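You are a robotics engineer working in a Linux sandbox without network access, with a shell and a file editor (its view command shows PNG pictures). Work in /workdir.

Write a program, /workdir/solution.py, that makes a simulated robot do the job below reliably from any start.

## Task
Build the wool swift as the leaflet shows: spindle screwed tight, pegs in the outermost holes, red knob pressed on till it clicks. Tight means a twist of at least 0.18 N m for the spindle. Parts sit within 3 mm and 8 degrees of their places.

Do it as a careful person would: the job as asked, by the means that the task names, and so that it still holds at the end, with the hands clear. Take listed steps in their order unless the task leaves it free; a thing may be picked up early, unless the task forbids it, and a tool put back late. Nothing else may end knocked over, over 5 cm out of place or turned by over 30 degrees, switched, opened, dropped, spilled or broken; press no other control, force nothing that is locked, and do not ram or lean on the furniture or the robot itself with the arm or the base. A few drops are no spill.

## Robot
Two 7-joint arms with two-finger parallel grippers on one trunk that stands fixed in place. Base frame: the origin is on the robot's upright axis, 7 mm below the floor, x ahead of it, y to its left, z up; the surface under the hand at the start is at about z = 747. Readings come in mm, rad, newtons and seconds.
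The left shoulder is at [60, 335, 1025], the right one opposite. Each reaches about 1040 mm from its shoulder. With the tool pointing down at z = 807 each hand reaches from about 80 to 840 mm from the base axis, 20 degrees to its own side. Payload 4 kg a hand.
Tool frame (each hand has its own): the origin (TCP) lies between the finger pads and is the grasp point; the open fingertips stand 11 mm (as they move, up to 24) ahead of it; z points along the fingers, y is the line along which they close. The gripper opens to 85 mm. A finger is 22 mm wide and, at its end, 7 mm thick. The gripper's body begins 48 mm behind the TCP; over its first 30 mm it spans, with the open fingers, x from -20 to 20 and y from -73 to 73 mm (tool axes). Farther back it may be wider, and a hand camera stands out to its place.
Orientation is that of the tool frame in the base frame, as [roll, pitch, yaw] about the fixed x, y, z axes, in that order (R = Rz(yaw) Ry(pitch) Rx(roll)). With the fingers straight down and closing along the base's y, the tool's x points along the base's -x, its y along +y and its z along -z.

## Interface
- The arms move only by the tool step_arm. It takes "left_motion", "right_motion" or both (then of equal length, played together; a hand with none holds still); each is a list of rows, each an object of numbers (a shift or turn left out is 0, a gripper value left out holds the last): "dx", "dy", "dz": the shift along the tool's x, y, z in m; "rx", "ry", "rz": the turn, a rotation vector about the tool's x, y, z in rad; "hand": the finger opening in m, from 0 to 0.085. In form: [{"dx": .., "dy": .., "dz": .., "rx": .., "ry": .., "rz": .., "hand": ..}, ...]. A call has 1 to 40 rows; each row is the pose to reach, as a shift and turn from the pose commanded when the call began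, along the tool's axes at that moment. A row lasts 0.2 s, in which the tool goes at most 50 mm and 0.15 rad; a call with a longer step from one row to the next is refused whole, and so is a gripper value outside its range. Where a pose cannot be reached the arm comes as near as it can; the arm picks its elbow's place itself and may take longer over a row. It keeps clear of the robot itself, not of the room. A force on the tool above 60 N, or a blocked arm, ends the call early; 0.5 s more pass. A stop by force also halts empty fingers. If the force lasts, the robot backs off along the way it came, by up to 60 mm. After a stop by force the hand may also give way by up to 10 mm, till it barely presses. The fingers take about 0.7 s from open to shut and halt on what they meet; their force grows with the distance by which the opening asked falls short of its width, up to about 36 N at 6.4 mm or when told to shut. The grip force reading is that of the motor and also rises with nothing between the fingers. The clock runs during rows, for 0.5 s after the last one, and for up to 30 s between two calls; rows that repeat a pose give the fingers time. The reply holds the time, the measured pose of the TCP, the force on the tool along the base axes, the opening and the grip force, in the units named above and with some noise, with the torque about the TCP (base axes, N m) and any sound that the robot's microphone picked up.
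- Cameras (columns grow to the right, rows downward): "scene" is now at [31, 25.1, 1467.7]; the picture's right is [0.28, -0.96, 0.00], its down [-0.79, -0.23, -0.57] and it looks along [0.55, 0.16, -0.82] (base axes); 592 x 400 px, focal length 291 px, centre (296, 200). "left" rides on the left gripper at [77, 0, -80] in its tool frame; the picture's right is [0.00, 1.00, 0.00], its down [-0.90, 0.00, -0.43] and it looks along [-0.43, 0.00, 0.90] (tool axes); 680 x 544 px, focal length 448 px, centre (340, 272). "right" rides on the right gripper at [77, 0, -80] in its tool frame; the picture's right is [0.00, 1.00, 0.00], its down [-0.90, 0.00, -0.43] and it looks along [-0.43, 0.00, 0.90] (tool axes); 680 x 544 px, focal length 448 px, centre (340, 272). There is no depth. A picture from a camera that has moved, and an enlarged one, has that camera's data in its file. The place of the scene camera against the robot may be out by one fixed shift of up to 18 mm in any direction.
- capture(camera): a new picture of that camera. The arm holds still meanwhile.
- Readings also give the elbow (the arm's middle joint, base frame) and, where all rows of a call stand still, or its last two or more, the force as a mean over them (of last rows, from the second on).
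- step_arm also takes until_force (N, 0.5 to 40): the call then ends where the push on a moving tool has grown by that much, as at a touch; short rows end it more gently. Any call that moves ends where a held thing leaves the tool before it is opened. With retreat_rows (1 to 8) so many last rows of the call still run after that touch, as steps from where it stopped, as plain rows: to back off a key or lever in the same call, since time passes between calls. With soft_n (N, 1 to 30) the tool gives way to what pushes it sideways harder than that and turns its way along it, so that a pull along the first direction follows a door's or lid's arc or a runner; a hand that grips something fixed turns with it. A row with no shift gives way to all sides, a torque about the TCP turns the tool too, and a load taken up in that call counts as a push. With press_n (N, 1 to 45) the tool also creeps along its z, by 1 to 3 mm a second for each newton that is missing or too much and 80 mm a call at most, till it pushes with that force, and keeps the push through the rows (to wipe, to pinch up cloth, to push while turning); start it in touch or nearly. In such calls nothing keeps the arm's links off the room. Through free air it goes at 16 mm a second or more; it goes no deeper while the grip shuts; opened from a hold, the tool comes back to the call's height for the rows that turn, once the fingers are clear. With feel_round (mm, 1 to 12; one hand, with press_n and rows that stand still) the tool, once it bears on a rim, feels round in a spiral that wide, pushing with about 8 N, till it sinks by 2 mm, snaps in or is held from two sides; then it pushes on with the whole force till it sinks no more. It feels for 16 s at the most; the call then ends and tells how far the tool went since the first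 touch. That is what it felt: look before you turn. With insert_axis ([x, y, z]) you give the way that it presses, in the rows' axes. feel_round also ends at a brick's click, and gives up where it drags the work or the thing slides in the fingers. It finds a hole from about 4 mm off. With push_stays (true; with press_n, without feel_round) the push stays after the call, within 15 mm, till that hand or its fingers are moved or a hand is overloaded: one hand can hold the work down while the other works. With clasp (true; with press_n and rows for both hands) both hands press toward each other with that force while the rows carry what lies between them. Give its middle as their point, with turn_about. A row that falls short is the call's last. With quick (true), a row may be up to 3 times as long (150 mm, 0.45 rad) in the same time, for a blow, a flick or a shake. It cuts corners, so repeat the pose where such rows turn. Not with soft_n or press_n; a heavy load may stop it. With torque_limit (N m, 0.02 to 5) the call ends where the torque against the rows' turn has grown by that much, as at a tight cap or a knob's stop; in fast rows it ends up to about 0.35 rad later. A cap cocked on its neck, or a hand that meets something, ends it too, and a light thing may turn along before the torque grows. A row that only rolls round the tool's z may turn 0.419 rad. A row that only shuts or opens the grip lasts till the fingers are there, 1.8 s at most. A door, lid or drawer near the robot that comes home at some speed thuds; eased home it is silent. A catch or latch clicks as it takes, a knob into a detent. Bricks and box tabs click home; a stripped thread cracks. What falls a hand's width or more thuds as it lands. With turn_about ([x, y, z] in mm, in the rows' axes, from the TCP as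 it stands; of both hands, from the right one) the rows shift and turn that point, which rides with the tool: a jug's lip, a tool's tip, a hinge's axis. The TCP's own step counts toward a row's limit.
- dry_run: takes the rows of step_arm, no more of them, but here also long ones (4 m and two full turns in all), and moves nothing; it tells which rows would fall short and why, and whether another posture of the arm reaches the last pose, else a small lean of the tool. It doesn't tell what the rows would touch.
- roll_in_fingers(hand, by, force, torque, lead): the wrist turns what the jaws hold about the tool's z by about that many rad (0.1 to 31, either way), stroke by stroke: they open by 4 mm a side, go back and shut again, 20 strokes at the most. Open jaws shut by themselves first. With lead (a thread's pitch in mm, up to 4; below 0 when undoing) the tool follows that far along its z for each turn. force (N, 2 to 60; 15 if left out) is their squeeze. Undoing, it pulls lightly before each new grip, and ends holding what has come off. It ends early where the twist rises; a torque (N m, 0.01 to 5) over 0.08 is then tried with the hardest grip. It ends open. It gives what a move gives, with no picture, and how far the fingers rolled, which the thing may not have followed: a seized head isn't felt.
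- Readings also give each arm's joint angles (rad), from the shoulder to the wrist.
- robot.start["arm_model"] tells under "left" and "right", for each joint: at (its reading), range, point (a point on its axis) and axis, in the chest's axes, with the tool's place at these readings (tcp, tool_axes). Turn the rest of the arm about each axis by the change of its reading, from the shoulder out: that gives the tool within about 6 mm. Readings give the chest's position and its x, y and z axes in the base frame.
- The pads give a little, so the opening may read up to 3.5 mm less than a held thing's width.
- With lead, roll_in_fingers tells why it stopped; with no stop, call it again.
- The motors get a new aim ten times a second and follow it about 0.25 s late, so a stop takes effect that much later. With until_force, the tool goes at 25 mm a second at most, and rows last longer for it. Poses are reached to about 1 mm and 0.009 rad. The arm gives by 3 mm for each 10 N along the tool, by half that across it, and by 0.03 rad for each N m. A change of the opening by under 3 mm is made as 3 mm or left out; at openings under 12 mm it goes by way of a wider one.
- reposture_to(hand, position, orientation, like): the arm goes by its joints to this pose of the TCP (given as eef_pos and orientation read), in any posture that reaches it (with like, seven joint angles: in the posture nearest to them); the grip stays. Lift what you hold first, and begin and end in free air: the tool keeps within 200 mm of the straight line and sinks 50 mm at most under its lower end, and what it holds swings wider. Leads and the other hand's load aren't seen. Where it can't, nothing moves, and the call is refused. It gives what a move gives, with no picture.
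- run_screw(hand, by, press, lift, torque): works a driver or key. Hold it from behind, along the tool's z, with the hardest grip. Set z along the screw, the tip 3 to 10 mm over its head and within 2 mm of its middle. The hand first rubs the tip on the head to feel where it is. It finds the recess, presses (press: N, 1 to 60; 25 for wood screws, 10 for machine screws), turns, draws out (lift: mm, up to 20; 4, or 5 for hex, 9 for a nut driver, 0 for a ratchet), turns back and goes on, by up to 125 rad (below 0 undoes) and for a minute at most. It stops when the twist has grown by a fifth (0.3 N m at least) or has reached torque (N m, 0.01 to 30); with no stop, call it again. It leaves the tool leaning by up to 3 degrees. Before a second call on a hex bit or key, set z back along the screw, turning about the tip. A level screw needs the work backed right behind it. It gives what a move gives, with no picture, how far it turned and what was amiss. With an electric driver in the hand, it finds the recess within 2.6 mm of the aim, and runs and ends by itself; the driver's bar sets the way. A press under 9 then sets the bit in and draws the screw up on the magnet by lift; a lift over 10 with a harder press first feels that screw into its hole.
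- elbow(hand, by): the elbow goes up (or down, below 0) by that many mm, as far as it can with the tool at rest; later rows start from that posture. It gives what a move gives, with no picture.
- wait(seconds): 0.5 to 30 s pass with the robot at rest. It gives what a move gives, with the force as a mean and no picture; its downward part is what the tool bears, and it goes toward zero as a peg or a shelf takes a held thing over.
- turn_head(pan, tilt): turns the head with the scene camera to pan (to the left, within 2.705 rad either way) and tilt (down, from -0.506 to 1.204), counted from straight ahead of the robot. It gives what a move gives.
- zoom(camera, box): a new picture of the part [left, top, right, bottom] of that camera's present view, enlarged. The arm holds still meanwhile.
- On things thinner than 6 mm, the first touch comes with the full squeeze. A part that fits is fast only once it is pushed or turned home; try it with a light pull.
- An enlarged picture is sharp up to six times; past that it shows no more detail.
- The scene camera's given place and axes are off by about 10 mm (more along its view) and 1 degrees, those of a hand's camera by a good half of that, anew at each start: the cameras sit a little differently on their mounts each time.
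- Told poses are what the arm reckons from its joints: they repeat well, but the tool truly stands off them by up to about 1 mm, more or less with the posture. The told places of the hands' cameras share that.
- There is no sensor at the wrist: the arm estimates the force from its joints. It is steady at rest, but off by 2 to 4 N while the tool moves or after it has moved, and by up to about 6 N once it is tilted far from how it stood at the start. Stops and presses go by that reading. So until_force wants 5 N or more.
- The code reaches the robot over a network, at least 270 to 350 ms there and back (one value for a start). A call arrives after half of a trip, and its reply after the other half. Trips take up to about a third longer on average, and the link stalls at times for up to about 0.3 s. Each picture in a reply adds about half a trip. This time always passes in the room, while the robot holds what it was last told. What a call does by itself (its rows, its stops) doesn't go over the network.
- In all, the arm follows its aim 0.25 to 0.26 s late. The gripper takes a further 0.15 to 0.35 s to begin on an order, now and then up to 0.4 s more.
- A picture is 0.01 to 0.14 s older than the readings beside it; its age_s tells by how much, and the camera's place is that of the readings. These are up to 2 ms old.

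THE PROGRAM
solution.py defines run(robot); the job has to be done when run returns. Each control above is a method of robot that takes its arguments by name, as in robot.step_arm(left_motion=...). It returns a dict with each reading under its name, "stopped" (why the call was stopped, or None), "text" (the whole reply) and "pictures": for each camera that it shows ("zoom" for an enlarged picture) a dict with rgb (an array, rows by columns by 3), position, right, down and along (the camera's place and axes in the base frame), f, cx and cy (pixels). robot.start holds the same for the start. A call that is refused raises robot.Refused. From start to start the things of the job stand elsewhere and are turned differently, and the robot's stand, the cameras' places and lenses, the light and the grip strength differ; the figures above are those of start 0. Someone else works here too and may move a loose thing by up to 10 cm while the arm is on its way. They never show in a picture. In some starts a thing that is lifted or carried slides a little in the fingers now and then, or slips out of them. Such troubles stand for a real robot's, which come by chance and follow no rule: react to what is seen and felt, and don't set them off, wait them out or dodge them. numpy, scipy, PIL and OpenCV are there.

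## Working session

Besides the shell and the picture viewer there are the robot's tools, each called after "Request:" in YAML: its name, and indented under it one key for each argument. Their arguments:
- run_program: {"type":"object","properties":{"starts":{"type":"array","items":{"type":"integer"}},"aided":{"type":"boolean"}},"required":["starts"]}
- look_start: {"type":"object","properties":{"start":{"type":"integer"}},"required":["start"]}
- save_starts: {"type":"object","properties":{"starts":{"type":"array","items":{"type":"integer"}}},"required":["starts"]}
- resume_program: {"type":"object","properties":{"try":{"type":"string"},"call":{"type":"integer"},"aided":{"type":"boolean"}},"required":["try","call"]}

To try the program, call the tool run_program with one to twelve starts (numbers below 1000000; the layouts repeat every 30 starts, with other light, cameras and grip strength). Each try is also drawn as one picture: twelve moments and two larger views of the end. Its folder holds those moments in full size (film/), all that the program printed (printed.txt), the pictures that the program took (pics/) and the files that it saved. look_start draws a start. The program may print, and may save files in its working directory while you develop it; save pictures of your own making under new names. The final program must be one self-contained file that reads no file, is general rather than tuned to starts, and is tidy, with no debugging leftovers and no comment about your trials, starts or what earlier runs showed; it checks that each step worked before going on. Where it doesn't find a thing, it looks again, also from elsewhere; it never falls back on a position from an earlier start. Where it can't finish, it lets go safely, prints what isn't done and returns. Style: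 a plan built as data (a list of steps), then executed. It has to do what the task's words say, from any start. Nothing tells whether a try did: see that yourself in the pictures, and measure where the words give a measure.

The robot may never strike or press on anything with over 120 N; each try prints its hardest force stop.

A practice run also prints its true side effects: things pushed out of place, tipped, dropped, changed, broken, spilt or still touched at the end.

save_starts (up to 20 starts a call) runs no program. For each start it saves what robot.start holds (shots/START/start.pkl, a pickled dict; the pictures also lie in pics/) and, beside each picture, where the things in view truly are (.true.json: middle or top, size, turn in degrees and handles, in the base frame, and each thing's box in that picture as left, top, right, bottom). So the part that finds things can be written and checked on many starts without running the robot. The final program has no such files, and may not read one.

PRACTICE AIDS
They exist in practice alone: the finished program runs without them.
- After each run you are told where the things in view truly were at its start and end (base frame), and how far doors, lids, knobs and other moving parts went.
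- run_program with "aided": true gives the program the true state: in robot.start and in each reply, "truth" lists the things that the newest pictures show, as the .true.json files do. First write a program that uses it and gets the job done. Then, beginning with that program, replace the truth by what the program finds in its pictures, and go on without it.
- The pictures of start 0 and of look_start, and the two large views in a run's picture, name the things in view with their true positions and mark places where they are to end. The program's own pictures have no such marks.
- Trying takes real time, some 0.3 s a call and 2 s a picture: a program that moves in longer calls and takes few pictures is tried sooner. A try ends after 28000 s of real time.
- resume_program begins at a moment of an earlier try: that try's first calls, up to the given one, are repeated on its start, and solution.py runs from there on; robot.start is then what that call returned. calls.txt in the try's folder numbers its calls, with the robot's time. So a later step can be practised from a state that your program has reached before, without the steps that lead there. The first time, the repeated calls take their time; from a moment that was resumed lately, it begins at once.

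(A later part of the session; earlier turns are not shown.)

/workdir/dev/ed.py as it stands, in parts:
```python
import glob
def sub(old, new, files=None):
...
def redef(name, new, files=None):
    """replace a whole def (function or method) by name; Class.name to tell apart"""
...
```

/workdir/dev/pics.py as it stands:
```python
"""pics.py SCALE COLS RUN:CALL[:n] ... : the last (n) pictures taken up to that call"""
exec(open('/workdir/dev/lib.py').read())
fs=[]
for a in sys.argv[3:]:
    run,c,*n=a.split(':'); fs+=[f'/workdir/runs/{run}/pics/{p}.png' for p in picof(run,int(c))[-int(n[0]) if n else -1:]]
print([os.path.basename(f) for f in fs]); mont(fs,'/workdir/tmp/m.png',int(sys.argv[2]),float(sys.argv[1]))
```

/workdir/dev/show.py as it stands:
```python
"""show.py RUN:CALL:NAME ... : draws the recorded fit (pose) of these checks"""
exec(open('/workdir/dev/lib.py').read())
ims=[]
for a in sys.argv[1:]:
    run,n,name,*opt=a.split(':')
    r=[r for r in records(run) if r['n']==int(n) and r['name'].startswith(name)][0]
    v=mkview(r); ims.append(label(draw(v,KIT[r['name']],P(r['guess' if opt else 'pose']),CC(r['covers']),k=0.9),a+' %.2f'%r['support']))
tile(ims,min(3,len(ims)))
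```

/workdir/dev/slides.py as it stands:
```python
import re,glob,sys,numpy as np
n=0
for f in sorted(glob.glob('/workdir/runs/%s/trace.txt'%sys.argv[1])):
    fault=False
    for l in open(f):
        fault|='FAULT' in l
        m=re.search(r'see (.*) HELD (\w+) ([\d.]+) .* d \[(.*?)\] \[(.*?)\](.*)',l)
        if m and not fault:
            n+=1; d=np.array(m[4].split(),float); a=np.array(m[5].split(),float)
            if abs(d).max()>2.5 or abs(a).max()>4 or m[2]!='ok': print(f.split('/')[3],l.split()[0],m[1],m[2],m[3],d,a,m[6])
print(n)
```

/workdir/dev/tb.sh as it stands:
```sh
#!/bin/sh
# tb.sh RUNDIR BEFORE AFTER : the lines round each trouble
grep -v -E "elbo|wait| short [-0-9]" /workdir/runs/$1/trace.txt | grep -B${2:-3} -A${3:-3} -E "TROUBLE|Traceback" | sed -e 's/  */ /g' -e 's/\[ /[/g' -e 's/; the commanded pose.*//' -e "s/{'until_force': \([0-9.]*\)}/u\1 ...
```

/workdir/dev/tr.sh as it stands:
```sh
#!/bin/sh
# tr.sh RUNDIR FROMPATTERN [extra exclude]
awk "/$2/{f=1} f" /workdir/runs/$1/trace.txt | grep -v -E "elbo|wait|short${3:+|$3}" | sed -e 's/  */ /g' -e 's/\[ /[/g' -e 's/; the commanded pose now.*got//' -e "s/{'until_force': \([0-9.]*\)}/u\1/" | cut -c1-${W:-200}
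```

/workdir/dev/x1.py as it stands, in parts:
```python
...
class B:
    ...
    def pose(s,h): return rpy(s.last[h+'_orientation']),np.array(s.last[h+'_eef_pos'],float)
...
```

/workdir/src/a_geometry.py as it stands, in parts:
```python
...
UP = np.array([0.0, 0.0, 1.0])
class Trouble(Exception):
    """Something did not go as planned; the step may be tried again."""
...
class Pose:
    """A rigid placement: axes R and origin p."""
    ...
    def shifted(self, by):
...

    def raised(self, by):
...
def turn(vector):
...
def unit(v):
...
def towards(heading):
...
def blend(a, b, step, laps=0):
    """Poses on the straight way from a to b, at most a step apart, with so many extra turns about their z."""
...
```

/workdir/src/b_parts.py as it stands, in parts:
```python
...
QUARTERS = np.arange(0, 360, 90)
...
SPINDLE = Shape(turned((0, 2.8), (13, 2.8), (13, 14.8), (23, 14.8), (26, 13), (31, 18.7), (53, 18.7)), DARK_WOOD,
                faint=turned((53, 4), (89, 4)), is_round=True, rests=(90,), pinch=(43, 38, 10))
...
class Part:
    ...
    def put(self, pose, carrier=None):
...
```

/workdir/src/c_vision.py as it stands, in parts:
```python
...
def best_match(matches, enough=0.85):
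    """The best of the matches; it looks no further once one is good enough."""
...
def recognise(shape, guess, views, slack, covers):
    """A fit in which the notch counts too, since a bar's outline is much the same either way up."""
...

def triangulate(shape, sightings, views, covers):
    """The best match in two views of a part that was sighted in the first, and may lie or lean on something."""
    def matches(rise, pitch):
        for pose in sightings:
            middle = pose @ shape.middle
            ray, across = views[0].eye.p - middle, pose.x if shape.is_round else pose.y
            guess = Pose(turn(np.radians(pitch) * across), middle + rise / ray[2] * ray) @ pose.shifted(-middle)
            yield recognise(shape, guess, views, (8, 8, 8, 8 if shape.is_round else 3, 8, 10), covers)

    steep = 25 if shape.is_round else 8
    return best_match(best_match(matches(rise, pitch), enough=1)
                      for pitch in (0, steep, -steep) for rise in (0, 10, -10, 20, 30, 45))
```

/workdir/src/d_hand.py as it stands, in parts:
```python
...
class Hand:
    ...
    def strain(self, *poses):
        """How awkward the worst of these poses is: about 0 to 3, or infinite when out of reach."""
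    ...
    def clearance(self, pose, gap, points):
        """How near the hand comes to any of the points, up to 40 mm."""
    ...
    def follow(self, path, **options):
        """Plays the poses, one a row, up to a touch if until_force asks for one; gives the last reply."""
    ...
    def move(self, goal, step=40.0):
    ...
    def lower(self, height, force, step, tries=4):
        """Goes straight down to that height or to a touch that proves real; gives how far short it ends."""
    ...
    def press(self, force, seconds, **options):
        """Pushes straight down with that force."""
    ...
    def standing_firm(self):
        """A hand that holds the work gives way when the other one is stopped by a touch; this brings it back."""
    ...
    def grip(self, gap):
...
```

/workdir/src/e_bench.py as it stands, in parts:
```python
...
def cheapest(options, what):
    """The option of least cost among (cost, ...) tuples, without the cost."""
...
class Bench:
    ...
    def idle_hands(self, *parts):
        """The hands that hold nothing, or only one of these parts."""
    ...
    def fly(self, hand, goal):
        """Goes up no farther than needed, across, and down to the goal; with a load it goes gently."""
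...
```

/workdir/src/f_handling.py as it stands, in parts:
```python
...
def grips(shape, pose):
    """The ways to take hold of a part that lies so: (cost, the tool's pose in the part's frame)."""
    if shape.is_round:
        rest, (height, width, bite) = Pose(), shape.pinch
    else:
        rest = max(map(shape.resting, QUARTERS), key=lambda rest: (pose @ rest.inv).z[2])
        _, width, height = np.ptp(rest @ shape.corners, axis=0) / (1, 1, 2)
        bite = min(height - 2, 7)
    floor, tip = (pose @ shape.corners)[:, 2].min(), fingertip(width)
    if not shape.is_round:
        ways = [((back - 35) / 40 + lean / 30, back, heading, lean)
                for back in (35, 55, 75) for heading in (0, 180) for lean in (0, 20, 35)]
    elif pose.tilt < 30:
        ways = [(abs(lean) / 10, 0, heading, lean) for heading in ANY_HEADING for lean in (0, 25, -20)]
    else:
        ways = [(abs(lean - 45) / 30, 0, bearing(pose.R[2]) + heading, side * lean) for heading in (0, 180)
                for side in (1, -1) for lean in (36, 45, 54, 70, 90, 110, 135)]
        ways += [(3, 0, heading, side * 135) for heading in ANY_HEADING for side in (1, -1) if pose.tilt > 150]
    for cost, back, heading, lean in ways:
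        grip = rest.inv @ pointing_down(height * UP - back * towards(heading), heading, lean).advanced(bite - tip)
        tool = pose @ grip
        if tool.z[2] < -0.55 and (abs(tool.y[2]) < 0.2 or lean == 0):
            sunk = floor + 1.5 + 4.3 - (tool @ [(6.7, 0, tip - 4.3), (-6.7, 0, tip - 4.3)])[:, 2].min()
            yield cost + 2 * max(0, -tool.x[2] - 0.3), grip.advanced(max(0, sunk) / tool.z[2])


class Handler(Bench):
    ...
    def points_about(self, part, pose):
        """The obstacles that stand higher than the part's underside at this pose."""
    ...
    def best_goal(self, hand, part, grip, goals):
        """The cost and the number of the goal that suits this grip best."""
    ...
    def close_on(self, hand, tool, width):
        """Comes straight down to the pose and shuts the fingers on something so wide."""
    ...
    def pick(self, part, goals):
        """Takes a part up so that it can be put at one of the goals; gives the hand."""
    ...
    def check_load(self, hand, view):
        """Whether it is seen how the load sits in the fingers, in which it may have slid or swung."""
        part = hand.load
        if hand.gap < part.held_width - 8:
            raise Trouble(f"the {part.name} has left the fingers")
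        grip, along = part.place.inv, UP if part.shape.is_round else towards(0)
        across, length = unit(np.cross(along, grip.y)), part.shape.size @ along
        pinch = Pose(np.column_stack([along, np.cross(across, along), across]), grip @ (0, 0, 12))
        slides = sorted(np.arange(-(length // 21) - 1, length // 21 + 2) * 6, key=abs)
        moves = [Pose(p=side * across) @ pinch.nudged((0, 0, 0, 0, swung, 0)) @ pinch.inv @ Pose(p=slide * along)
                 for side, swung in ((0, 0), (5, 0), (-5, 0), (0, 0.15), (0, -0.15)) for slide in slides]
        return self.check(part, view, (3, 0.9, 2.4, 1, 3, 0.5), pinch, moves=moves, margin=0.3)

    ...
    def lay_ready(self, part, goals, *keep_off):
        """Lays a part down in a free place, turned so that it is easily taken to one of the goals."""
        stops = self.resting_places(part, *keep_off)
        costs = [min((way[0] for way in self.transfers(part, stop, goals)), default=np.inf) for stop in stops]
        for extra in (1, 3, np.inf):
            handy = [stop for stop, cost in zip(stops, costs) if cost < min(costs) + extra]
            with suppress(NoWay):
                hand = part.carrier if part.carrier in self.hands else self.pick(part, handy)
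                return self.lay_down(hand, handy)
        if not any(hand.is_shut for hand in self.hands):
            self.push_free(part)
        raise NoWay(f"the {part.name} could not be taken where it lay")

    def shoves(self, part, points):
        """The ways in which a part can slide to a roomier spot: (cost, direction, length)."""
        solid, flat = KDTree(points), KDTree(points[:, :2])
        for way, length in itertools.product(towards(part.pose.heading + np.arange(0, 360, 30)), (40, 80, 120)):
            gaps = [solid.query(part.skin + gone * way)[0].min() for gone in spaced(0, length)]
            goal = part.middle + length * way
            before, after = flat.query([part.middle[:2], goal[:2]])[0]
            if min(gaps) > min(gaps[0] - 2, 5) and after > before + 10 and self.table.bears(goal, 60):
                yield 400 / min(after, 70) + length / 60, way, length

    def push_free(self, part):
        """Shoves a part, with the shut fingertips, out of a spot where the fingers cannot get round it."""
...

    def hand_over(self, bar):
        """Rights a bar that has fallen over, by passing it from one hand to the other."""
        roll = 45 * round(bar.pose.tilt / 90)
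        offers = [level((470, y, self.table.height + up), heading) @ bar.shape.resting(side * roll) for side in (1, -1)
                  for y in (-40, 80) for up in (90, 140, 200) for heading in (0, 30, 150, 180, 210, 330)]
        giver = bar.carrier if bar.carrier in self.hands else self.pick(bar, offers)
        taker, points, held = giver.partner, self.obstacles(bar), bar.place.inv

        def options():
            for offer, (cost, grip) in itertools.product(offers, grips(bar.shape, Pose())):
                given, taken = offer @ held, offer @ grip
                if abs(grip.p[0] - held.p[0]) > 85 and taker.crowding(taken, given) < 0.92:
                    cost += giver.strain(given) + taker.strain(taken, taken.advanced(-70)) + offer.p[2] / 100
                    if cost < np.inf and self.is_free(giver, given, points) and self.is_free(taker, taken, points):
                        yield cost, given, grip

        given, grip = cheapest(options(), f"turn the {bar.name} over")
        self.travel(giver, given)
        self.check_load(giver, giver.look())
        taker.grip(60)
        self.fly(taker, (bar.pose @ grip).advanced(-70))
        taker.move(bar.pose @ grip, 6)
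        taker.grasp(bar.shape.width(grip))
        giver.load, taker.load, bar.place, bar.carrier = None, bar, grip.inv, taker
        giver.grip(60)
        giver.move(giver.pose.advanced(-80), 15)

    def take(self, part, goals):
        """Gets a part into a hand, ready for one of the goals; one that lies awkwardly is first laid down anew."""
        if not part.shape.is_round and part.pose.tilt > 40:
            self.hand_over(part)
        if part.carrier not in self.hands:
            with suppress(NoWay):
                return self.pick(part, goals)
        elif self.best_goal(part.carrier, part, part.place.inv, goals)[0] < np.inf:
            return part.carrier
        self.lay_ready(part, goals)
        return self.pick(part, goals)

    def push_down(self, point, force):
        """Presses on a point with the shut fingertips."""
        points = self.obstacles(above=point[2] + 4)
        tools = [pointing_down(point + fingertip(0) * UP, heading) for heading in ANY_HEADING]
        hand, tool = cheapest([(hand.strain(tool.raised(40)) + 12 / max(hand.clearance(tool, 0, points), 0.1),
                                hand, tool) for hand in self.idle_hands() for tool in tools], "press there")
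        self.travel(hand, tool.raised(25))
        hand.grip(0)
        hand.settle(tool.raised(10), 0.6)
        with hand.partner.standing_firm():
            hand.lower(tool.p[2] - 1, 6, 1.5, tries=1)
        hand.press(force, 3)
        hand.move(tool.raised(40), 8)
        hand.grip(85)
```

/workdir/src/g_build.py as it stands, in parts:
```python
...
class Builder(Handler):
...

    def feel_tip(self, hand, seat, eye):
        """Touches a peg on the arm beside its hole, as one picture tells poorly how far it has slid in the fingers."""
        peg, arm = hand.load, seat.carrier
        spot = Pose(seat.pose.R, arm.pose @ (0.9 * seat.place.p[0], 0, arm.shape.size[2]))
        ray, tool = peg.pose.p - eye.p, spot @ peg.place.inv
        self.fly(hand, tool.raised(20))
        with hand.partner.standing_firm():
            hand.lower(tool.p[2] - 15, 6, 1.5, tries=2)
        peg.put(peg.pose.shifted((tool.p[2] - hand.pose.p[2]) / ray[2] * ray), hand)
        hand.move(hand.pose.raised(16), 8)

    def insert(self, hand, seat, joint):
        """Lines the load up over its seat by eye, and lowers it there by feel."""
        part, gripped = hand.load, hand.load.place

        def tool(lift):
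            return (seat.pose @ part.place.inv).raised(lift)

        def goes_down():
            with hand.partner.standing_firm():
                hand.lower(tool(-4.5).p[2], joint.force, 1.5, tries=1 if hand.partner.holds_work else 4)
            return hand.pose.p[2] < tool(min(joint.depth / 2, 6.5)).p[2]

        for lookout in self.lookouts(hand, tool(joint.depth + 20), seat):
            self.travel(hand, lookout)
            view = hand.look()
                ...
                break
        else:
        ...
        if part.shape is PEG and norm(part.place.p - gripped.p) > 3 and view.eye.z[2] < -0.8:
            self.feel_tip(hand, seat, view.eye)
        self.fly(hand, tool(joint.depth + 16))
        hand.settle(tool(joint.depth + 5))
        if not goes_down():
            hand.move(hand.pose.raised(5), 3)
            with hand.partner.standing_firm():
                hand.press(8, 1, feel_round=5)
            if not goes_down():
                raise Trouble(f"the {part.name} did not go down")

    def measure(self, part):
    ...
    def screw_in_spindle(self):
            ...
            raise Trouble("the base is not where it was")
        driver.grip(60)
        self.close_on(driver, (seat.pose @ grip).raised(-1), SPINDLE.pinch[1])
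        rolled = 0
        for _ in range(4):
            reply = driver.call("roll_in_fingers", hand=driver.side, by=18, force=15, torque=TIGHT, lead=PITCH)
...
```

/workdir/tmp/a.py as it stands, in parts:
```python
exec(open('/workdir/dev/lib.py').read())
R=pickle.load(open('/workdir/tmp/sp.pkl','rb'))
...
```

```bash
cd /workdir && cat > tmp/e.py <<'E'
import sys; sys.path.insert(0,'/workdir/dev')
from ed import *
redef('feel_tip','''
    def feel_tip(self, hand, seat, unsure):
        """Touches the load's tip on the bar beside its hole, to learn where it is along the unsure direction."""
        part, bar, x = hand.load, seat.carrier, seat.place.p[0]
        tool = Pose(seat.pose.R, bar.pose @ (x - np.copysign(22, x), 0, bar.shape.size[2])) @ part.place.inv
        self.fly(hand, tool.raised(22))
        with hand.partner.standing_firm():
            is_touching = hand.lower(tool.p[2] - 15, 6, 1.5, tries=2 if hand.partner.holds_work else 4) > 3
        if is_touching:
            way = part.pose.R @ unsure
            part.put(part.pose.shifted((tool.p[2] - hand.pose.p[2]) / way[2] * way), hand)
        hand.move(hand.pose.raised(16), 8)
''')
sub('''            self.feel_tip(hand, seat, view.eye)
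''','''            self.feel_tip(hand, seat, part.pose.inv @ view.eye.p)
        elif part.shape is SPINDLE:
            self.feel_tip(hand, seat, UP)
''')
sub('''        if not goes_down():
            hand.move(hand.pose.raised(5), 3)
            with hand.partner.standing_firm():
                hand.press(8, 1, feel_round=5)
            if not goes_down():
                raise Trouble(f"the {part.name} did not go down")
''','''        if goes_down():
            return
        for lift, feeling in ((0, {}), (5, {"feel_round": 5})):
            hand.move(hand.pose.raised(lift), 3)
            with hand.partner.standing_firm():
                hand.press(8, 1, **feeling)
            if goes_down():
                return
        raise Trouble(f"the {part.name} did not go down")
''')
sub('''        across, length = unit(np.cross(along, grip.y)), part.shape.size @ along
''','''        across, count = unit(np.cross(along, grip.y)), 2 if part.shape.is_round else 14
''')
sub('''sorted(np.arange(-(length // 21) - 1, length // 21 + 2) * 6, key=abs)''','''sorted(6 * np.arange(-count, count + 1), key=abs)''')
sub('''        driver.grip(60)
        self.close_on(driver, (seat.pose @ grip).raised(-1), SPINDLE.pinch[1])
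''','''        driver.grip(60)
        spindle.put(spindle.pose)   # counts as loose, to be looked for, unless the fingers find it there
        self.close_on(driver, (seat.pose @ grip).raised(-1), SPINDLE.pinch[1])
''')
E
python tmp/e.py;  W=170 sh dev/tr.sh 041_start31 "STEP lay the base" "see peg|block|washer|knob|arm|spindle|examine base|see base" | head -60
```

```text
76 181 STEP lay the base where there is room cpu 55
76 181 site [545. 75. 733.2] h15.0 t0.0 ['foot'] table 733.2 [7, 7] [-1.4 -7.7 -13. ]
76 181 pick foot
79 202 see foot ok 1.00 [679.5 95.5 733.2] h165.1 t0.0 d [0.4 0.2 -0. ] [0. 0. 0.] ERR [0.5 0.5 0.2]
81 208 step l [645.0, 104.9, 759.1] F [-1.1, 0.4, 0.2] g 52.6 u8 
86 216 step l [646.2, 104.2, 758.7] F [-1.0, 1.5, -0.3] g 29.9 
87 218 picked left [646.5 104.3 788.5] h-14.8 t0.1 twist 6/7
88 220 step l [626.8, 204.1, 790.2] F [-1.4, 1.0, 0.5] g 0.0 ['stopped in row 8 (left hand): the held thing left the tool; the commanded pose is now the measured one']
88 220 TROUBLE the left hand was stopped: stopped in row 8 (left hand): the held thing left the tool; the commanded pose is now the measured one
98 242 examine foot [661.8 206. 753.2] False ERR [-3.2 46. 25.7] yaw 178 tilt 37
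102 257 turn r [459.3, -509.8, 1016.3] F [1.4, 1.1, 0.6] g 85.3 {'pan': 0.05, 'tilt': 0.9} 
114 288 examine foot [667.2 159.1 743.4] False ERR [-3.2 46. 25.7] yaw 178 tilt 37
121 310 examine foot [433. -727.2 761.2] False ERR [-3.2 46. 25.7] yaw 178 tilt 37
125 318 examine foot [550. -500. 733.2] False ERR [-3.2 46. 25.7] yaw 178 tilt 37
130 335 examine foot [750. -500. 733.2] False ERR [-3.2 46. 25.7] yaw 178 tilt 37
136 350 examine foot [550. -280. 733.2] False ERR [-3.2 46. 25.7] yaw 178 tilt 37
141 363 examine foot [750. -280. 733.2] False ERR [-3.2 46. 25.7] yaw 178 tilt 37
147 378 examine foot [550. -60. 733.2] True [664. 160.3 759.5] h178.6 t1.4 ERR [-1.1 0.1 2.5] yaw 178 tilt 37
162 415 site [545. 75. 733.2] h15.0 t0.0 ['foot'] table 733.2 [7, 7] [-1.4 -7.7 -13. ]
162 415 pick foot
162 415 pick foot
162 415 pick foot
162 415 TROUBLE there is no way to get at the foot
171 453 examine foot [663.9 160.1 753.2] False ERR [-1.1 0.1 2.5] yaw 178 tilt 37
174 467 turn r [459.9, -508.9, 1017.1] F [0.7, -1.7, 1.0] g 85.3 {'pan': 0.05, 'tilt': 0.9} 
185 496 examine foot [667.2 159.1 743.5] False ERR [-1.1 0.1 2.5] yaw 178 tilt 37
191 515 examine foot [433. -727.2 761.3] False ERR [-1.1 0.1 2.5] yaw 178 tilt 37
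197 527 examine foot [550. -500. 733.2] False ERR [-1.1 0.1 2.5] yaw 178 tilt 37
202 544 examine foot [750. -500. 733.2] False ERR [-1.1 0.1 2.5] yaw 178 tilt 37
208 558 examine foot [550. -280. 733.2] False ERR [-1.1 0.1 2.5] yaw 178 tilt 37
214 575 examine foot [750. -280. 733.2] False ERR [-1.1 0.1 2.5] yaw 178 tilt 37
219 588 examine foot [550. -60. 733.2] False ERR [-1.1 0.1 2.5] yaw 178 tilt 37
226 605 examine foot [750. -60. 733.2] True [658. 163.4 754.8] h173.0 t8.9 ERR [-5.6 3.2 -2.1] yaw 178 tilt 37
245 648 site [545. 75. 733.2] h105.0 t0.0 ['foot'] table 733.2 [7, 7] [-1.4 -7.7 -13. ]
245 648 pick foot
245 648 pick foot
245 648 pick foot
245 648 TROUBLE there is no way to get at the foot
265 709 see foot FAIL 0.32 [651.5 159.5 771.1] h178.4 t8.9 d [-6.5 -3.9 16.3] [-0. 0. 5.4] ERR [-12.1 -0.6 14.2]
268 716 examine foot [659.4 163.2 753.2] False ERR [-5.6 3.2 -2.1] yaw 178 tilt 37
270 728 turn r [459.8, -510.1, 1017.8] F [-1.0, -0.2, 1.7] g 85.3 {'pan': 0.05, 'tilt': 0.9} 
278 750 see foot FAIL 0.39 [663.2 158.9 772.9] h178.4 t8.9 d [5.2 -4.5 18.1] [-0. 0. 5.4] ERR [-0.4 -1.2 16. ]
281 758 examine foot [667.2 159.1 743.3] False ERR [-5.6 3.2 -2.1] yaw 178 tilt 37
285 774 see foot FAIL 0.00 [652.8 170. 771.1] h173.0 t8.9 d [-5.2 6.7 16.3] [0. 0. 0.] ERR [-10.8 9.9 14.2]
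288 783 examine foot [432.9 -727.2 761.3] False ERR [-5.6 3.2 -2.1] yaw 178 tilt 37
290 787 see foot FAIL 0.00 [652.8 170. 771.1] h173.0 t8.9 d [-5.2 6.7 16.3] [0. 0. 0.] ERR [-10.8 9.9 14.2]
293 793 examine foot [585.8 -727.7 757.6] False ERR [-5.6 3.2 -2.1] yaw 178 tilt 37
296 801 see foot FAIL 0.00 [652.8 170. 771.1] h173.0 t8.9 d [-5.2 6.7 16.3] [0. 0. 0.] ERR [-10.8 9.9 14.2]
298 808 examine foot [550. -500. 733.2] False ERR [-5.6 3.2 -2.1] yaw 178 tilt 37
301 820 see foot FAIL 0.00 [652.8 170. 771.1] h173.0 t8.9 d [-5.2 6.7 16.3] [0. 0. 0.] ERR [-10.8 9.9 14.2]
304 829 examine foot [750. -500. 733.2] False ERR [-5.6 3.2 -2.1] yaw 178 tilt 37
306 833 see foot FAIL 0.00 [652.8 170. 771.1] h173.0 t8.9 d [-5.2 6.7 16.3] [0. 0. 0.] ERR [-10.8 9.9 14.2]
314 855 examine foot [550. -280. 733.2] False ERR [-5.6 3.2 -2.1] yaw 178 tilt 37
319 871 see foot FAIL 0.00 [652.8 170. 771.1] h173.0 t8.9 d [-5.2 6.7 16.3] [0. 0. 0.] ERR [-10.8 9.9 14.2]
322 876 examine foot [750. -280. 733.2] False ERR [-5.6 3.2 -2.1] yaw 178 tilt 37
324 880 see foot FAIL 0.68 [661.4 152.7 772.9] h172.9 t8.9 d [3.4 -10.6 18.1] [0. 0. -0.2] ERR [-2.2 -7.4 16. ]
327 890 examine foot [550. -60. 733.2] False ERR [-5.6 3.2 -2.1] yaw 178 tilt 37
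329 899 see foot FAIL 0.42 [663.3 153.5 772.8] h173.0 t8.9 d [5.3 -9.8 18. ] [0. 0. -0.] ERR [-0.3 -6.6 16. ]
332 907 examine foot [750. -60. 733.2] False ERR [-5.6 3.2 -2.1] yaw 178 tilt 37
334 918 see foot FAIL 0.62 [661.7 160.4 772.9] h178.5 t8.9 d [3.7 -2.9 18.1] [-0. 0. 5.5] ERR [-1.9 0.4 16. ]
```

View /workdir/runs/041_start31/film.png

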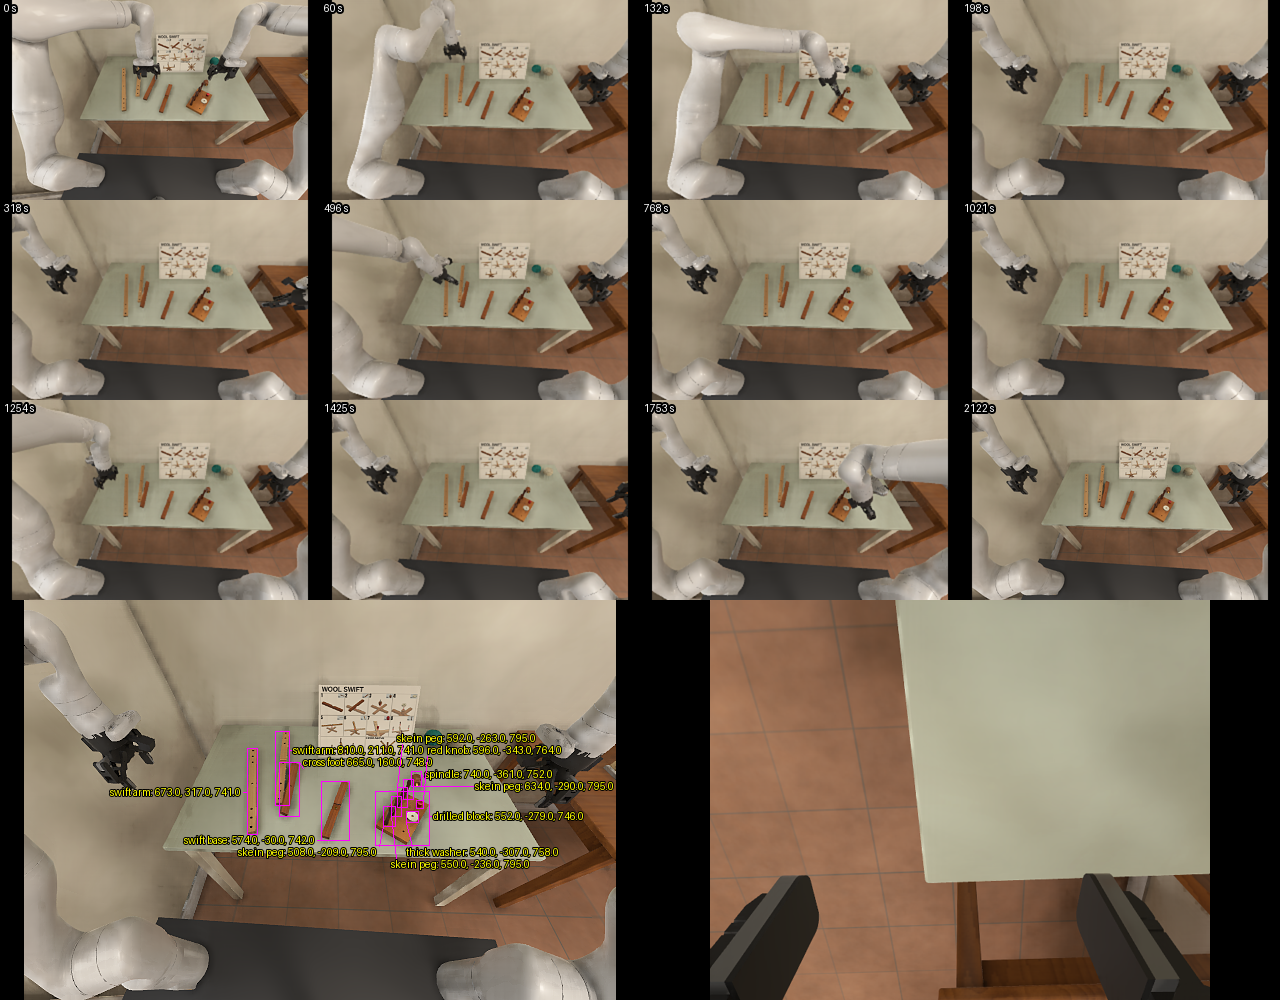

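```bash
cd /workdir && cat dev/refind.py; cat tmp/v.py | head -30; ls runs/041_start31/*.pkl; python dev/pics.py 0.6 4 041_start31:98:2 041_start31:114:2 041_start31:171:2 041_start31:185:2
```

```text
"""refind.py RUN TROUBLECALL PART CALL.. : replays the search on recorded pictures"""
exec(open('/workdir/dev/lib.py').read())
def bench(run,tc):
    st=loadstate(run,'trouble%s'%tc); b=Builder.__new__(Builder); b.table=st['T']; b.hands=[]; b.parts={n:Part(n,KIT[n]) for n in KIT}
    for n,(pl,c) in st['parts'].items():
        b.parts[n].place=P(pl); b.parts[n].carrier=b.parts.get(c)
        if c in('left','right'): b.parts[n].place=Pose(*st['poses'][c=='right'][:2])@P(pl)
    return b,st
if __name__=='__main__':
    run,tc,name,*calls=sys.argv[1:]; b,st=bench(run,tc); part=b.parts[name]; ims=[]
    for c in calls:
        vs=[picview(run,p,st) for p in picof(run,int(c))]; cov=b.covers(part,2.5); pt=part.middle
        S=search(part,vs[0],b.table,(pt-320,pt+320),cov)[:6]
        for m in S[:4]: print('  %.2f'%m.support,m.pose@part.shape.middle,'%.0f'%m.pose.tilt)
        m=triangulate(part.shape,[s.pose for s in S],vs,cov); print('tri %.2f'%m.support,m.pose and (m.pose@part.shape.middle,round(m.pose.tilt)))
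        for v in vs: ims.append(draw(v,part.shape,m.pose if m.support>.3 else S[0].pose,cov,k=.9) if S else cv2.resize(v.rgb[...,::-1],None,fx=.9,fy=.9))
    tile(ims,2)
exec(open('/workdir/dev/plan.py').read().split("if __name__")[0])
def restore(run,name=None):
    name=name or sorted((os.path.basename(f)[:-4] for f in glob.glob(f'runs/{run}/trouble*')),key=lambda s:int(s[7:]))[-1]
    b=setup(int(run.split('start')[1])%30); st=loadstate(run,name); b.table=st['T']
    for n,(pl,c) in st['parts'].items(): b.parts[n].place=P(pl); b.parts[n].carrier=b.parts.get(c)
    return b
if __name__=='__main__':
  for run,name in(('038_start7','peg 3'),('038_start7','peg 4'),('038_start28','knob')):
    b=restore(run); p=b.parts[name]
    for k in range(3):
        t=time.process_time(); m=p.middle
        try: h=b.take(p,[s.pose for s in b.seats(name)]); print(name,'taken',h.side,NOTE); break
        except Trouble as e: print(name,e,m,p.middle,[(h.side,h.pose.p,h.pose.z) for h in b.hands if norm(h.pose.p-h.rest.p)>9],'%.0f'%(time.process_time()-t))
runs/041_start31/checks.pkl
runs/041_start31/state2.pkl
runs/041_start31/trouble162.pkl
runs/041_start31/trouble245.pkl
runs/041_start31/trouble742.pkl
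runs/041_start31/trouble88.pkl
['117_left.png', '121_left.png', '136_left.png', '139_left.png', '199_right.png', '203_left.png', '216_left.png', '219_left.png']
```

View /workdir/tmp/m.png

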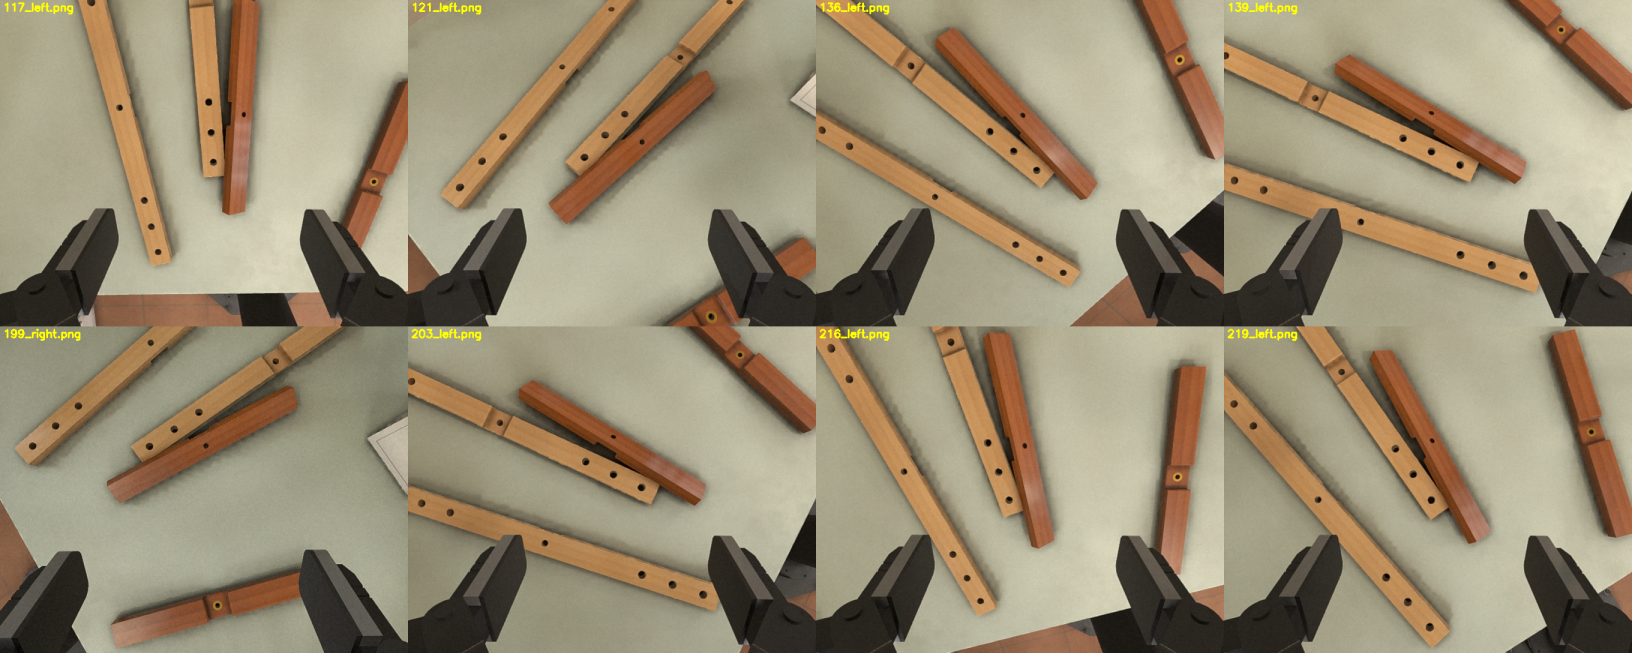

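```bash
cd /workdir && cat > tmp/e.py <<'E'
import sys; sys.path.insert(0,'/workdir/dev')
from ed import *
redef('triangulate','''
def triangulate(shape, sightings, views, covers):
    """The best match in two views of a part that was sighted in the first, and may lie or lean on something."""
    def matches(rise, roll, pitch):
        for pose in sightings:
            middle = pose @ shape.middle
            ray, lean = views[0].eye.p - middle, np.radians([roll, pitch]) @ towards(pose.heading + QUARTERS[:2])
            guess = Pose(turn(lean), middle + rise / ray[2] * ray) @ pose.shifted(-middle)
            yield recognise(shape, guess, views, (8, 8, 8, 8 if shape.is_round or roll else 3, 8, 10), covers)

    leans = [(25, 0), (-25, 0)] if shape.is_round else [(0, 8), (0, -8), (30, 0), (-30, 0)]
    return best_match(best_match(matches(rise, *lean), enough=1)
                      for lean in [(0, 0), *leans] for rise in (0, 10, -10, 20, 30, 45))
''')
sub('''        if tool.z[2] < -0.55 and (abs(tool.y[2]) < 0.2 or lean == 0):''',
    '''        if tool.z[2] < -0.55 and abs(tool.y[2]) < (0.2 if lean else 1 if shape.is_round else 0.3):''')
sub('''if cost < min(costs) + extra]''','''if cost <= min(costs) + extra]''')
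sub('''            self.push_free(part)
''','''            self.push_free(part) if part.shape.is_round else self.drag_free(part)
''')
sub('''        for way, length in itertools.product(towards(part.pose.heading + np.arange(0, 360, 30)), (40, 80, 120)):
''','''        lengths = (40, 80, 120) if part.shape.is_round else (25, 50, 80, 120, 180, 240)
        for way, length in itertools.product(towards(part.pose.heading + np.arange(0, 360, 30)), lengths):
''')
sub('''    def hand_over(self, bar):''','''    def drag_free(self, bar):
        """Draws a bar away from its neighbours, with the shut fingertips pressed on top of it."""
        way, length = cheapest(self.shoves(bar, self.points_about(bar, bar.pose)), f"get at the {bar.name}")
        near = bar.skin[abs(bar.shape.skin[:, 0] - np.copysign(26, bar.pose.x @ way)) < 6]
        self.push_down(near[near[:, 2] > near[:, 2].max() - 3].mean(0), 7, length * way)
        bar.put(bar.pose.shifted(length * way + 5 * UP))

    def hand_over(self, bar):''')
redef('take','''
    def take(self, part, goals):
        """Gets a part into a hand, ready for one of the goals; one that lies awkwardly is first laid down anew."""
        with suppress(NoWay):
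            if not part.shape.is_round and part.pose.tilt > 45:
                self.hand_over(part)
            if part.carrier not in self.hands:
                return self.pick(part, goals)
            if self.best_goal(part.carrier, part, part.place.inv, goals)[0] < np.inf:
                return part.carrier
        self.lay_ready(part, goals)
        return self.pick(part, goals)
''')
sub('''    def push_down(self, point, force):
        """Presses on a point with the shut fingertips."""
''','''    def push_down(self, point, force, drag=0.0):
        """Presses on a point with the shut fingertips, and drags it along so far."""
''')
sub('''        hand, tool = cheapest([(hand.strain(tool.raised(40)) + 12 / max(hand.clearance(tool, 0, points), 0.1),
                                hand, tool) for hand in self.idle_hands() for tool in tools], "press there")
''','''        hand, tool = cheapest([(max(hand.strain(pose.raised(40)) + 12 / max(hand.clearance(pose, 0, points), 0.1)
                                    for pose in (tool, tool.shifted(drag))), hand, tool)
                               for hand in self.idle_hands() for tool in tools], "press there")
''')
sub('''        hand.press(force, 3)
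        hand.move(tool.raised(40), 8)
''','''        hand.press(force, 3, drag)
        hand.move(hand.pose.raised(45), 8)
''')
redef('press','''
    def press(self, force, seconds, drag=0.0, **options):
        """Pushes straight down with that force, at first in one place, then along the drag."""
        poses = [self.pose] * (5 * seconds - 1) + blend(self.pose, self.pose.shifted(drag), 4)
        self.follow(poses, press_n=force, insert_axis=list(map(float, -self.pose.R[2])), **options)
''')
E
python tmp/e.py; export OMP_NUM_THREADS=1 OPENBLAS_NUM_THREADS=1; time python dev/refind.py 041_start31 88 foot 98 114 171 185
```

```text
  0.47 [664.45 160.34 751.65] 0
  0.28 [384.77 226.33 755.32] 90
  0.26 [375.64 232.93 745.44] 1
  0.24 [383.66 161.48 751.15] 90
tri 0.99 (array([664.47, 159.75, 747.2 ]), 35)
  0.50 [665.04 157.77 746.43] 0
  0.37 [664.83 151.84 742.79] 90
  0.37 [664.8  151.84 742.5 ] 90
  0.22 [517.59 156.82 749.93] 90
tri 0.96 (array([664.79, 159.7 , 747.32]), 35)
  0.57 [662.89 160.53 749.83] 0
  0.46 [662.9  156.24 743.94] 90
  0.40 [663.84 155.63 747.45] 90
  0.30 [524.36 165.53 747.14] 0
tri 0.69 (array([662.87, 160.87, 750.68]), 34)
  0.47 [663.81 158.03 745.78] 0
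  0.42 [384.07 257.91 755.16] 90
  0.41 [377.9  255.97 748.79] 3
  0.41 [384.26 257.97 755.39] 90
tri 0.99 (array([664.56, 159.97, 746.38]), 34)
real	0m45.264s
user	0m45.185s
sys	0m0.064s
```

```bash
cd /workdir && W=150 sh dev/tb.sh 041_start39 4 0; grep "examine base" runs/041_start39/trace.txt | cut -c1-150; W=150 sh dev/tb.sh 041_start46 3 0;  W=150 sh dev/tr.sh 041_start46 "STEP cross the foot" "see|block|arm|spindle|step" | head -12;  python dev/slides.py '041*'
```

```text
69 157 pick base
72 173 see base ok 0.98 [561.5 -221.9 742.6] h3.2 t0.0 d [-0.7 1.3 0. ] [0. 0. 0.] ERR [-0.5 -0.9 -0.4]
76 182 step r [526.3, -223.0, 780.3] F [1.0, -1.6, 2.0] g 52.5 u8 ["stopped in row 17 (right hand): touch
77 184 step r [526.8, -223.6, 780.3] F [0.8, -1.9, 1.8] g 52.5 u8 ["stopped in row 3 (right hand): touch
77 184 TROUBLE the right fingers met something on their way down
43 94  examine base [ 560.7 -213.8  753.8] True [ 562.2 -223.3  743.3] h3.1 t0.5 ERR [ 0.1 -2.2  0.3] yaw 3 tilt 0
89 207  examine base [ 561.5 -221.9  762.6] True [ 609.8 -201.3  744.3] h2.4 t0.7 ERR [-0.1 -1.2  1.3] yaw 2 tilt 0
132 303 inserted [482.6 32.3 769.5] h29.7 t0.5 [0.1 -0.5]
138 313 see base ok 0.94 [529.7 59.3 744.3] h-60.3 t0.0 d [-0.1 -0.2 0.1] [0. 0. 0.1] ERR [-0.3 -0.7 0.3]
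138 313 see foot FAIL 0.69 [529.7 59.4 746.4] h-149.9 t0.6 d [-0. 0. 2.1] [0.3 -0.6 0.5] ERR [-0.4 0.3 2.4]
138 313 TROUBLE the foot is not seen in its place
--
158 353 see peg 3 ok 0.97 [599.1 -224.8 750.3] h-88.7 t0.4 d [0. 0. 0.] [0.1 0. 0. ] ERR [0.7 0.3 0.3]
158 353 see peg 4 ok 0.90 [649.2 -223.7 750.3] h-88.7 t1.2 d [0. 0. 0.] [0.1 -0.1 0. ] ERR [0. 0.6 0.3]
162 363 see base FAIL 0.60 [531. 54.2 744.5] h-60.0 t0.0 d [1. -5.3 0.2] [0. 0. 0.3] ERR [1. -5.8 0.5]
162 363 TROUBLE the foot is not seen in its place
--
253 706 step r [580.1, -291.2, 787.5] F [0.3, -1.6, -1.7] g 56.4 u8 
258 713 step r [580.1, -291.8, 788.3] F [-0.2, -0.6, -1.6] g 42.0 
259 715 step r [580.1, -291.7, 818.8] F [0.1, 0.3, -0.6] g 31.2 ['stopped in row 5 (right hand): the held thing left the tool
259 715 TROUBLE the right hand was stopped: stopped in row 5 (right hand): the held thing left the tool
111 258 STEP cross the foot over the base cpu 53
111 258 pick foot
121 278 picked left [585.3 480.2 799.8] h0.0 t0.3 twist -19/-15
121 278 insert foot
132 303 inserted [482.6 32.3 769.5] h29.7 t0.5 [0.1 -0.5]
153 344 examine base [529.7 59.3 764.3] True [530. 59.4 744.3] h-60.3 t0.0 ERR [0. -0.6 0.3] yaw 120 tilt 0
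155 346 examine foot [529.7 59.3 764.3] True [529.9 58.9 744.3] h-150.3 t0.0 ERR [-0.1 -0.1 0.3] yaw -150 tilt 0
174 387 examine foot [529.9 58.9 764.3] True [530.1 58.9 744.3] h-150.3 t0.0 ERR [0.1 -0.1 0.3] yaw -150 tilt 0
177 391 examine base [530. 59.4 764.3] True [530. 59.4 744.3] h-60.3 t0.0 ERR [-0. -0.6 0.3] yaw 120 tilt 0
190 422 MEASURE foot [0.1 0.1]
200 447 picked right [658.4 -365.3 805.8] h0.4 t18.3 twist 7/3
213 493 inserted [521.3 64.3 803.4] h-30.2 t71.1 [0.2 1.6]
041_start32 186 foot ok 1.00 [ 0.1  0.3 -5.1] [-0.   2.3  0. ]  ERR [ 0.5 -1.  -0.1]
041_start32 265 washer FAIL 0.45 [ 2.8 -0.2 -2.8] [ 0.  -0.3  0. ]  ERR [2.6 3.1 4.7]
041_start35 208 spindle FAIL 0.62 [ 26.1   0.3 -10.9] [-0.   7.6 -0. ]  ERR [-7.8  7.9 23.3]
041_start35 264 washer FAIL 0.45 [ 4.8 -0.2 -6.8] [ 0.  -0.2 -0. ]  ERR [3.9 4.6 7.2]
041_start35 286 lower arm ok 0.98 [-3.2  0.1  0.8] [ 0.  -0.2  0.1]  ERR [-0.1 -0.2 -0.6]
041_start35 416 peg 2 ok 0.99 [1.3 0.2 7.1] [-0.   0.6 -0. ]  ERR [1.6 0.4 2.4]
041_start38 174 washer FAIL 0.48 [ 2.8  0.  -3.6] [-0.   9.1  0. ]  ERR [1.2 1.1 4.4]
041_start42 181 foot ok 0.93 [-7.6  0.1  2.7] [-0.  -1.2  0.1]  ERR [1.4 1.2 1.4]
041_start42 210 spindle ok 0.79 [-1.8 -0.   6. ] [ 0.  -0.2 -0. ]  ERR [-0.3  0.9 -4.5]
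041_start43 200 lower arm ok 0.99 [-1.2  0.1  4.6] [-0.  -3.9  0.1]  ERR [ 0.4 -0.1  1. ]
041_start46 102 base ok 0.98 [-0.8 -0.   4.3] [ 0.  -3.2 -0. ]  ERR [-0.1  0.1 -0.2]
041_start49 237 upper arm ok 0.99 [-1.  -0.2  5.4] [ 0.  -3.8 -0.1]  ERR [-0.9 -0.5  0.7]
119
```

```bash
cd /workdir && python dev/show.py 041_start46:138:foot 041_start46:162:base 041_start46:162:base:g 041_start32:265:washer:g 041_start35:264:washer:g 041_start38:174:washer:g; grep -h "washer HELD" runs/03[5-9]*/trace.txt runs/041*/trace.txt | sed -e 's/  */ /g' -e 's/\[ /[/g' | awk '{$1=$2=$3=$4=$5=""; print}' | sed -e 's/\[[^]]*\] h[-0-9.]*//'; W=150 sh dev/tr.sh 041_start35 "^416 " "zzz" | head -12
```

```text
     FAIL 0.52  t0.7 d [2.9 0. -2.5] [0. -0.8 -0. ] ERR [4.4 1.7 3.2]
     FAIL 0.40  t0.1 d [4.8 -0.4 -5.7] [0. -0. -0.] ERR [3.7 5. 8.5]
     FAIL 0.42  t9.2 d [2.4 0. -4.2] [-0. 8.9 0. ] ERR [1.9 1.2 3.6]
     FAIL 0.44  t0.8 d [4.7 -0. -6.8] [0. -0.5 0. ] ERR [3.6 2.9 6.5]
     FAIL 0.46  t8.9 d [2.6 -0.2 -3.8] [0. 8.8 -0. ] ERR [2.3 2. 4.8]
     ok 0.49  t0.1 d [0.2 -0. 0. ] [0. 0. -0.]
     FAIL 0.41  t8.6 d [2.4 -0.1 -4.2] [0. 8.6 -0. ]
     ok 0.47  t0.1 d [-0. 0. -0.1] [-0. -0.1 -0. ]
     FAIL 0.67  t8.5 d [1.2 0.1 -3. ] [-0. -8.5 0. ]
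     ok 0.55  t0.4 d [-0.3 -0. -0.4] [0. -0.3 -0. ] ERR [2.6 0.7 1.3]
     ok 0.58  t0.2 d [0.2 0.1 0.3] [-0. -0. 0.] ERR [2.8 0.6 2.7]
     FAIL 0.46  t9.0 d [2.9 0.2 -3.5] [-0. 8.8 -0. ] ERR [1.9 0.3 4.5]
     ok 0.57  t0.4 d [-0. 0.1 -0.1] [-0. -0.3 0. ] ERR [0.8 0. 1.1]
     FAIL 0.46  t0.2 d [-5.1 -0.1 6.1] [-0. 0.3 -0. ] ERR [-2.6 -1.9 -3.8]
     ok 0.56  t0.4 d [0.1 0. 0.3] [-0. 0.3 0. ] ERR [1.5 -0.2 3. ]
     ok 0.52  t8.6 d [0.3 0. 0.3] [-0. 0.2 -0. ] ERR [0.6 -0.6 -0.3]
     ok 0.60  t0.3 d [0. 0. 0.2] [-0. 0.2 -0. ] ERR [0. -0.6 0.8]
     ok 0.64  t8.2 d [0.4 -0. 0.3] [0. -0. 0.] ERR [1.5 -0.2 1.6]
     FAIL 0.45  t1.2 d [-3.4 0. 2.5] [0. 0.9 0. ] ERR [-2.5 -2.9 -3. ]
     FAIL 0.40  t0.4 d [2.1 -0. -2.7] [0. -0.2 0. ] ERR [3.5 1.7 2.5]
     FAIL 0.46  t8.6 d [-4.5 -0.1 3.2] [0. -8.7 -0. ] ERR [-1.7 -0.6 -4.5]
     FAIL 0.45  t0.2 d [4.8 -0.3 -6.6] [0. -0.1 0. ] ERR [4.2 4.3 5.3]
     ok 0.46  t0.1 d [-0. 0. 0.] [-0. 0.2 0. ] ERR [-0.1 -0.6 0.4]
     ok 0.51  t0.1 d [0.1 0.1 0.2] [-0. -0.1 -0. ] ERR [1.5 -1.4 0.3]
     FAIL 0.45  t0.3 d [2.8 -0.2 -2.8] [0. -0.3 0. ] ERR [2.6 3.1 4.7]
     ok 0.51  t0.4 d [-0.1 0. -0.1] [-0. 0.3 0. ] ERR [0.8 0.8 1.7]
     FAIL 0.45  t0.3 d [4.8 -0.2 -6.8] [0. -0.2 -0. ] ERR [3.9 4.6 7.2]
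     ok 0.55  t0.0 d [-0.1 0. -0.2] [-0. 0. 0.] ERR [0.3 0.7 0.7]
     FAIL 0.48  t8.9 d [2.8 0. -3.6] [-0. 9.1 0. ] ERR [1.2 1.1 4.4]
     ok 0.86  t0.1 d [0.4 -0. 0.5] [-0. -0.2 0. ] ERR [0.6 -0.4 -0.2]
     ok 0.59  t0.1 d [-0.2 -0. -0.1] [-0. 0.1 0. ] ERR [1.4 1. 1.4]
     ok 0.50  t0.1 d [-0.6 0. -0.8] [-0. -0.1 -0. ] ERR [0.7 0.3 1.3]
     ok 0.46  t0.4 d [-0.5 -0.1 -0.8] [0. -0.2 0. ] ERR [-0.2 -0.1 0. ]
416 1155 see peg 2 HELD ok 0.99 [548. -156.8 841.4] h-92.0 t0.4 d [1.3 0.2 7.1] [-0. 0.6 -0. ] ERR [1.6 0.4 2.4]
416 1155 see upper arm ok 0.99 [473.3 30.4 812.3] h118.2 t0.6 d [0.1 1.5 0. ] [-0.3 -0.2 0.2] ERR [0.3 0.5 -0.7]
418 1162 step r [562.6, -135.4, 905.7] F [-0.9, -2.4, 0.9] g 15.1 u6 ["stopped in row 19 (right hand): touch"]
419 1165 step r [562.7, -135.7, 903.7] F [0.3, -2.3, -0.5] g 15.1 u6 ["stopped in row 6 (right hand): touch"]
429 1182 step r [571.3, -154.1, 892.4] F [-0.4, -2.0, 0.7] g 15.1 u9 ["stopped in row 16 (right hand): touch"]
430 1183 inserted [571.3 -154.1 892.4] h-1.6 t0.8 [0.5 2.5]
435 1194 see upper arm ok 1.00 [472.5 29.3 812.2] h117.8 t0.3 d [-0.8 -1.1 -0.1] [0.3 0.2 -0.5] ERR [-0.4 -0.7 -0.8]
435 1194 see peg 2 ok 1.00 [570.4 -156.5 814.8] h-91.8 t0.1 d [0. -0. -0.] [-0. 0.1 0. ] ERR [-0.4 -1.5 0.8]
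435 1194 MEASURE peg 2 [0.1 -0. ]
437 1198 STEP push peg 3 into an outermost hole cpu 121
442 1211 see lower arm ok 0.94 [473.6 30.1 812.2] h28.2 t0.1 d [1. 0.9 -0. ] [0.2 -0.3 -1. ] ERR [0.6 0.1 -0.8]
445 1220 step l [355.1, -34.3, 832.4] F [1.1, -0.5, -2.3] g 52.5 u8 
```

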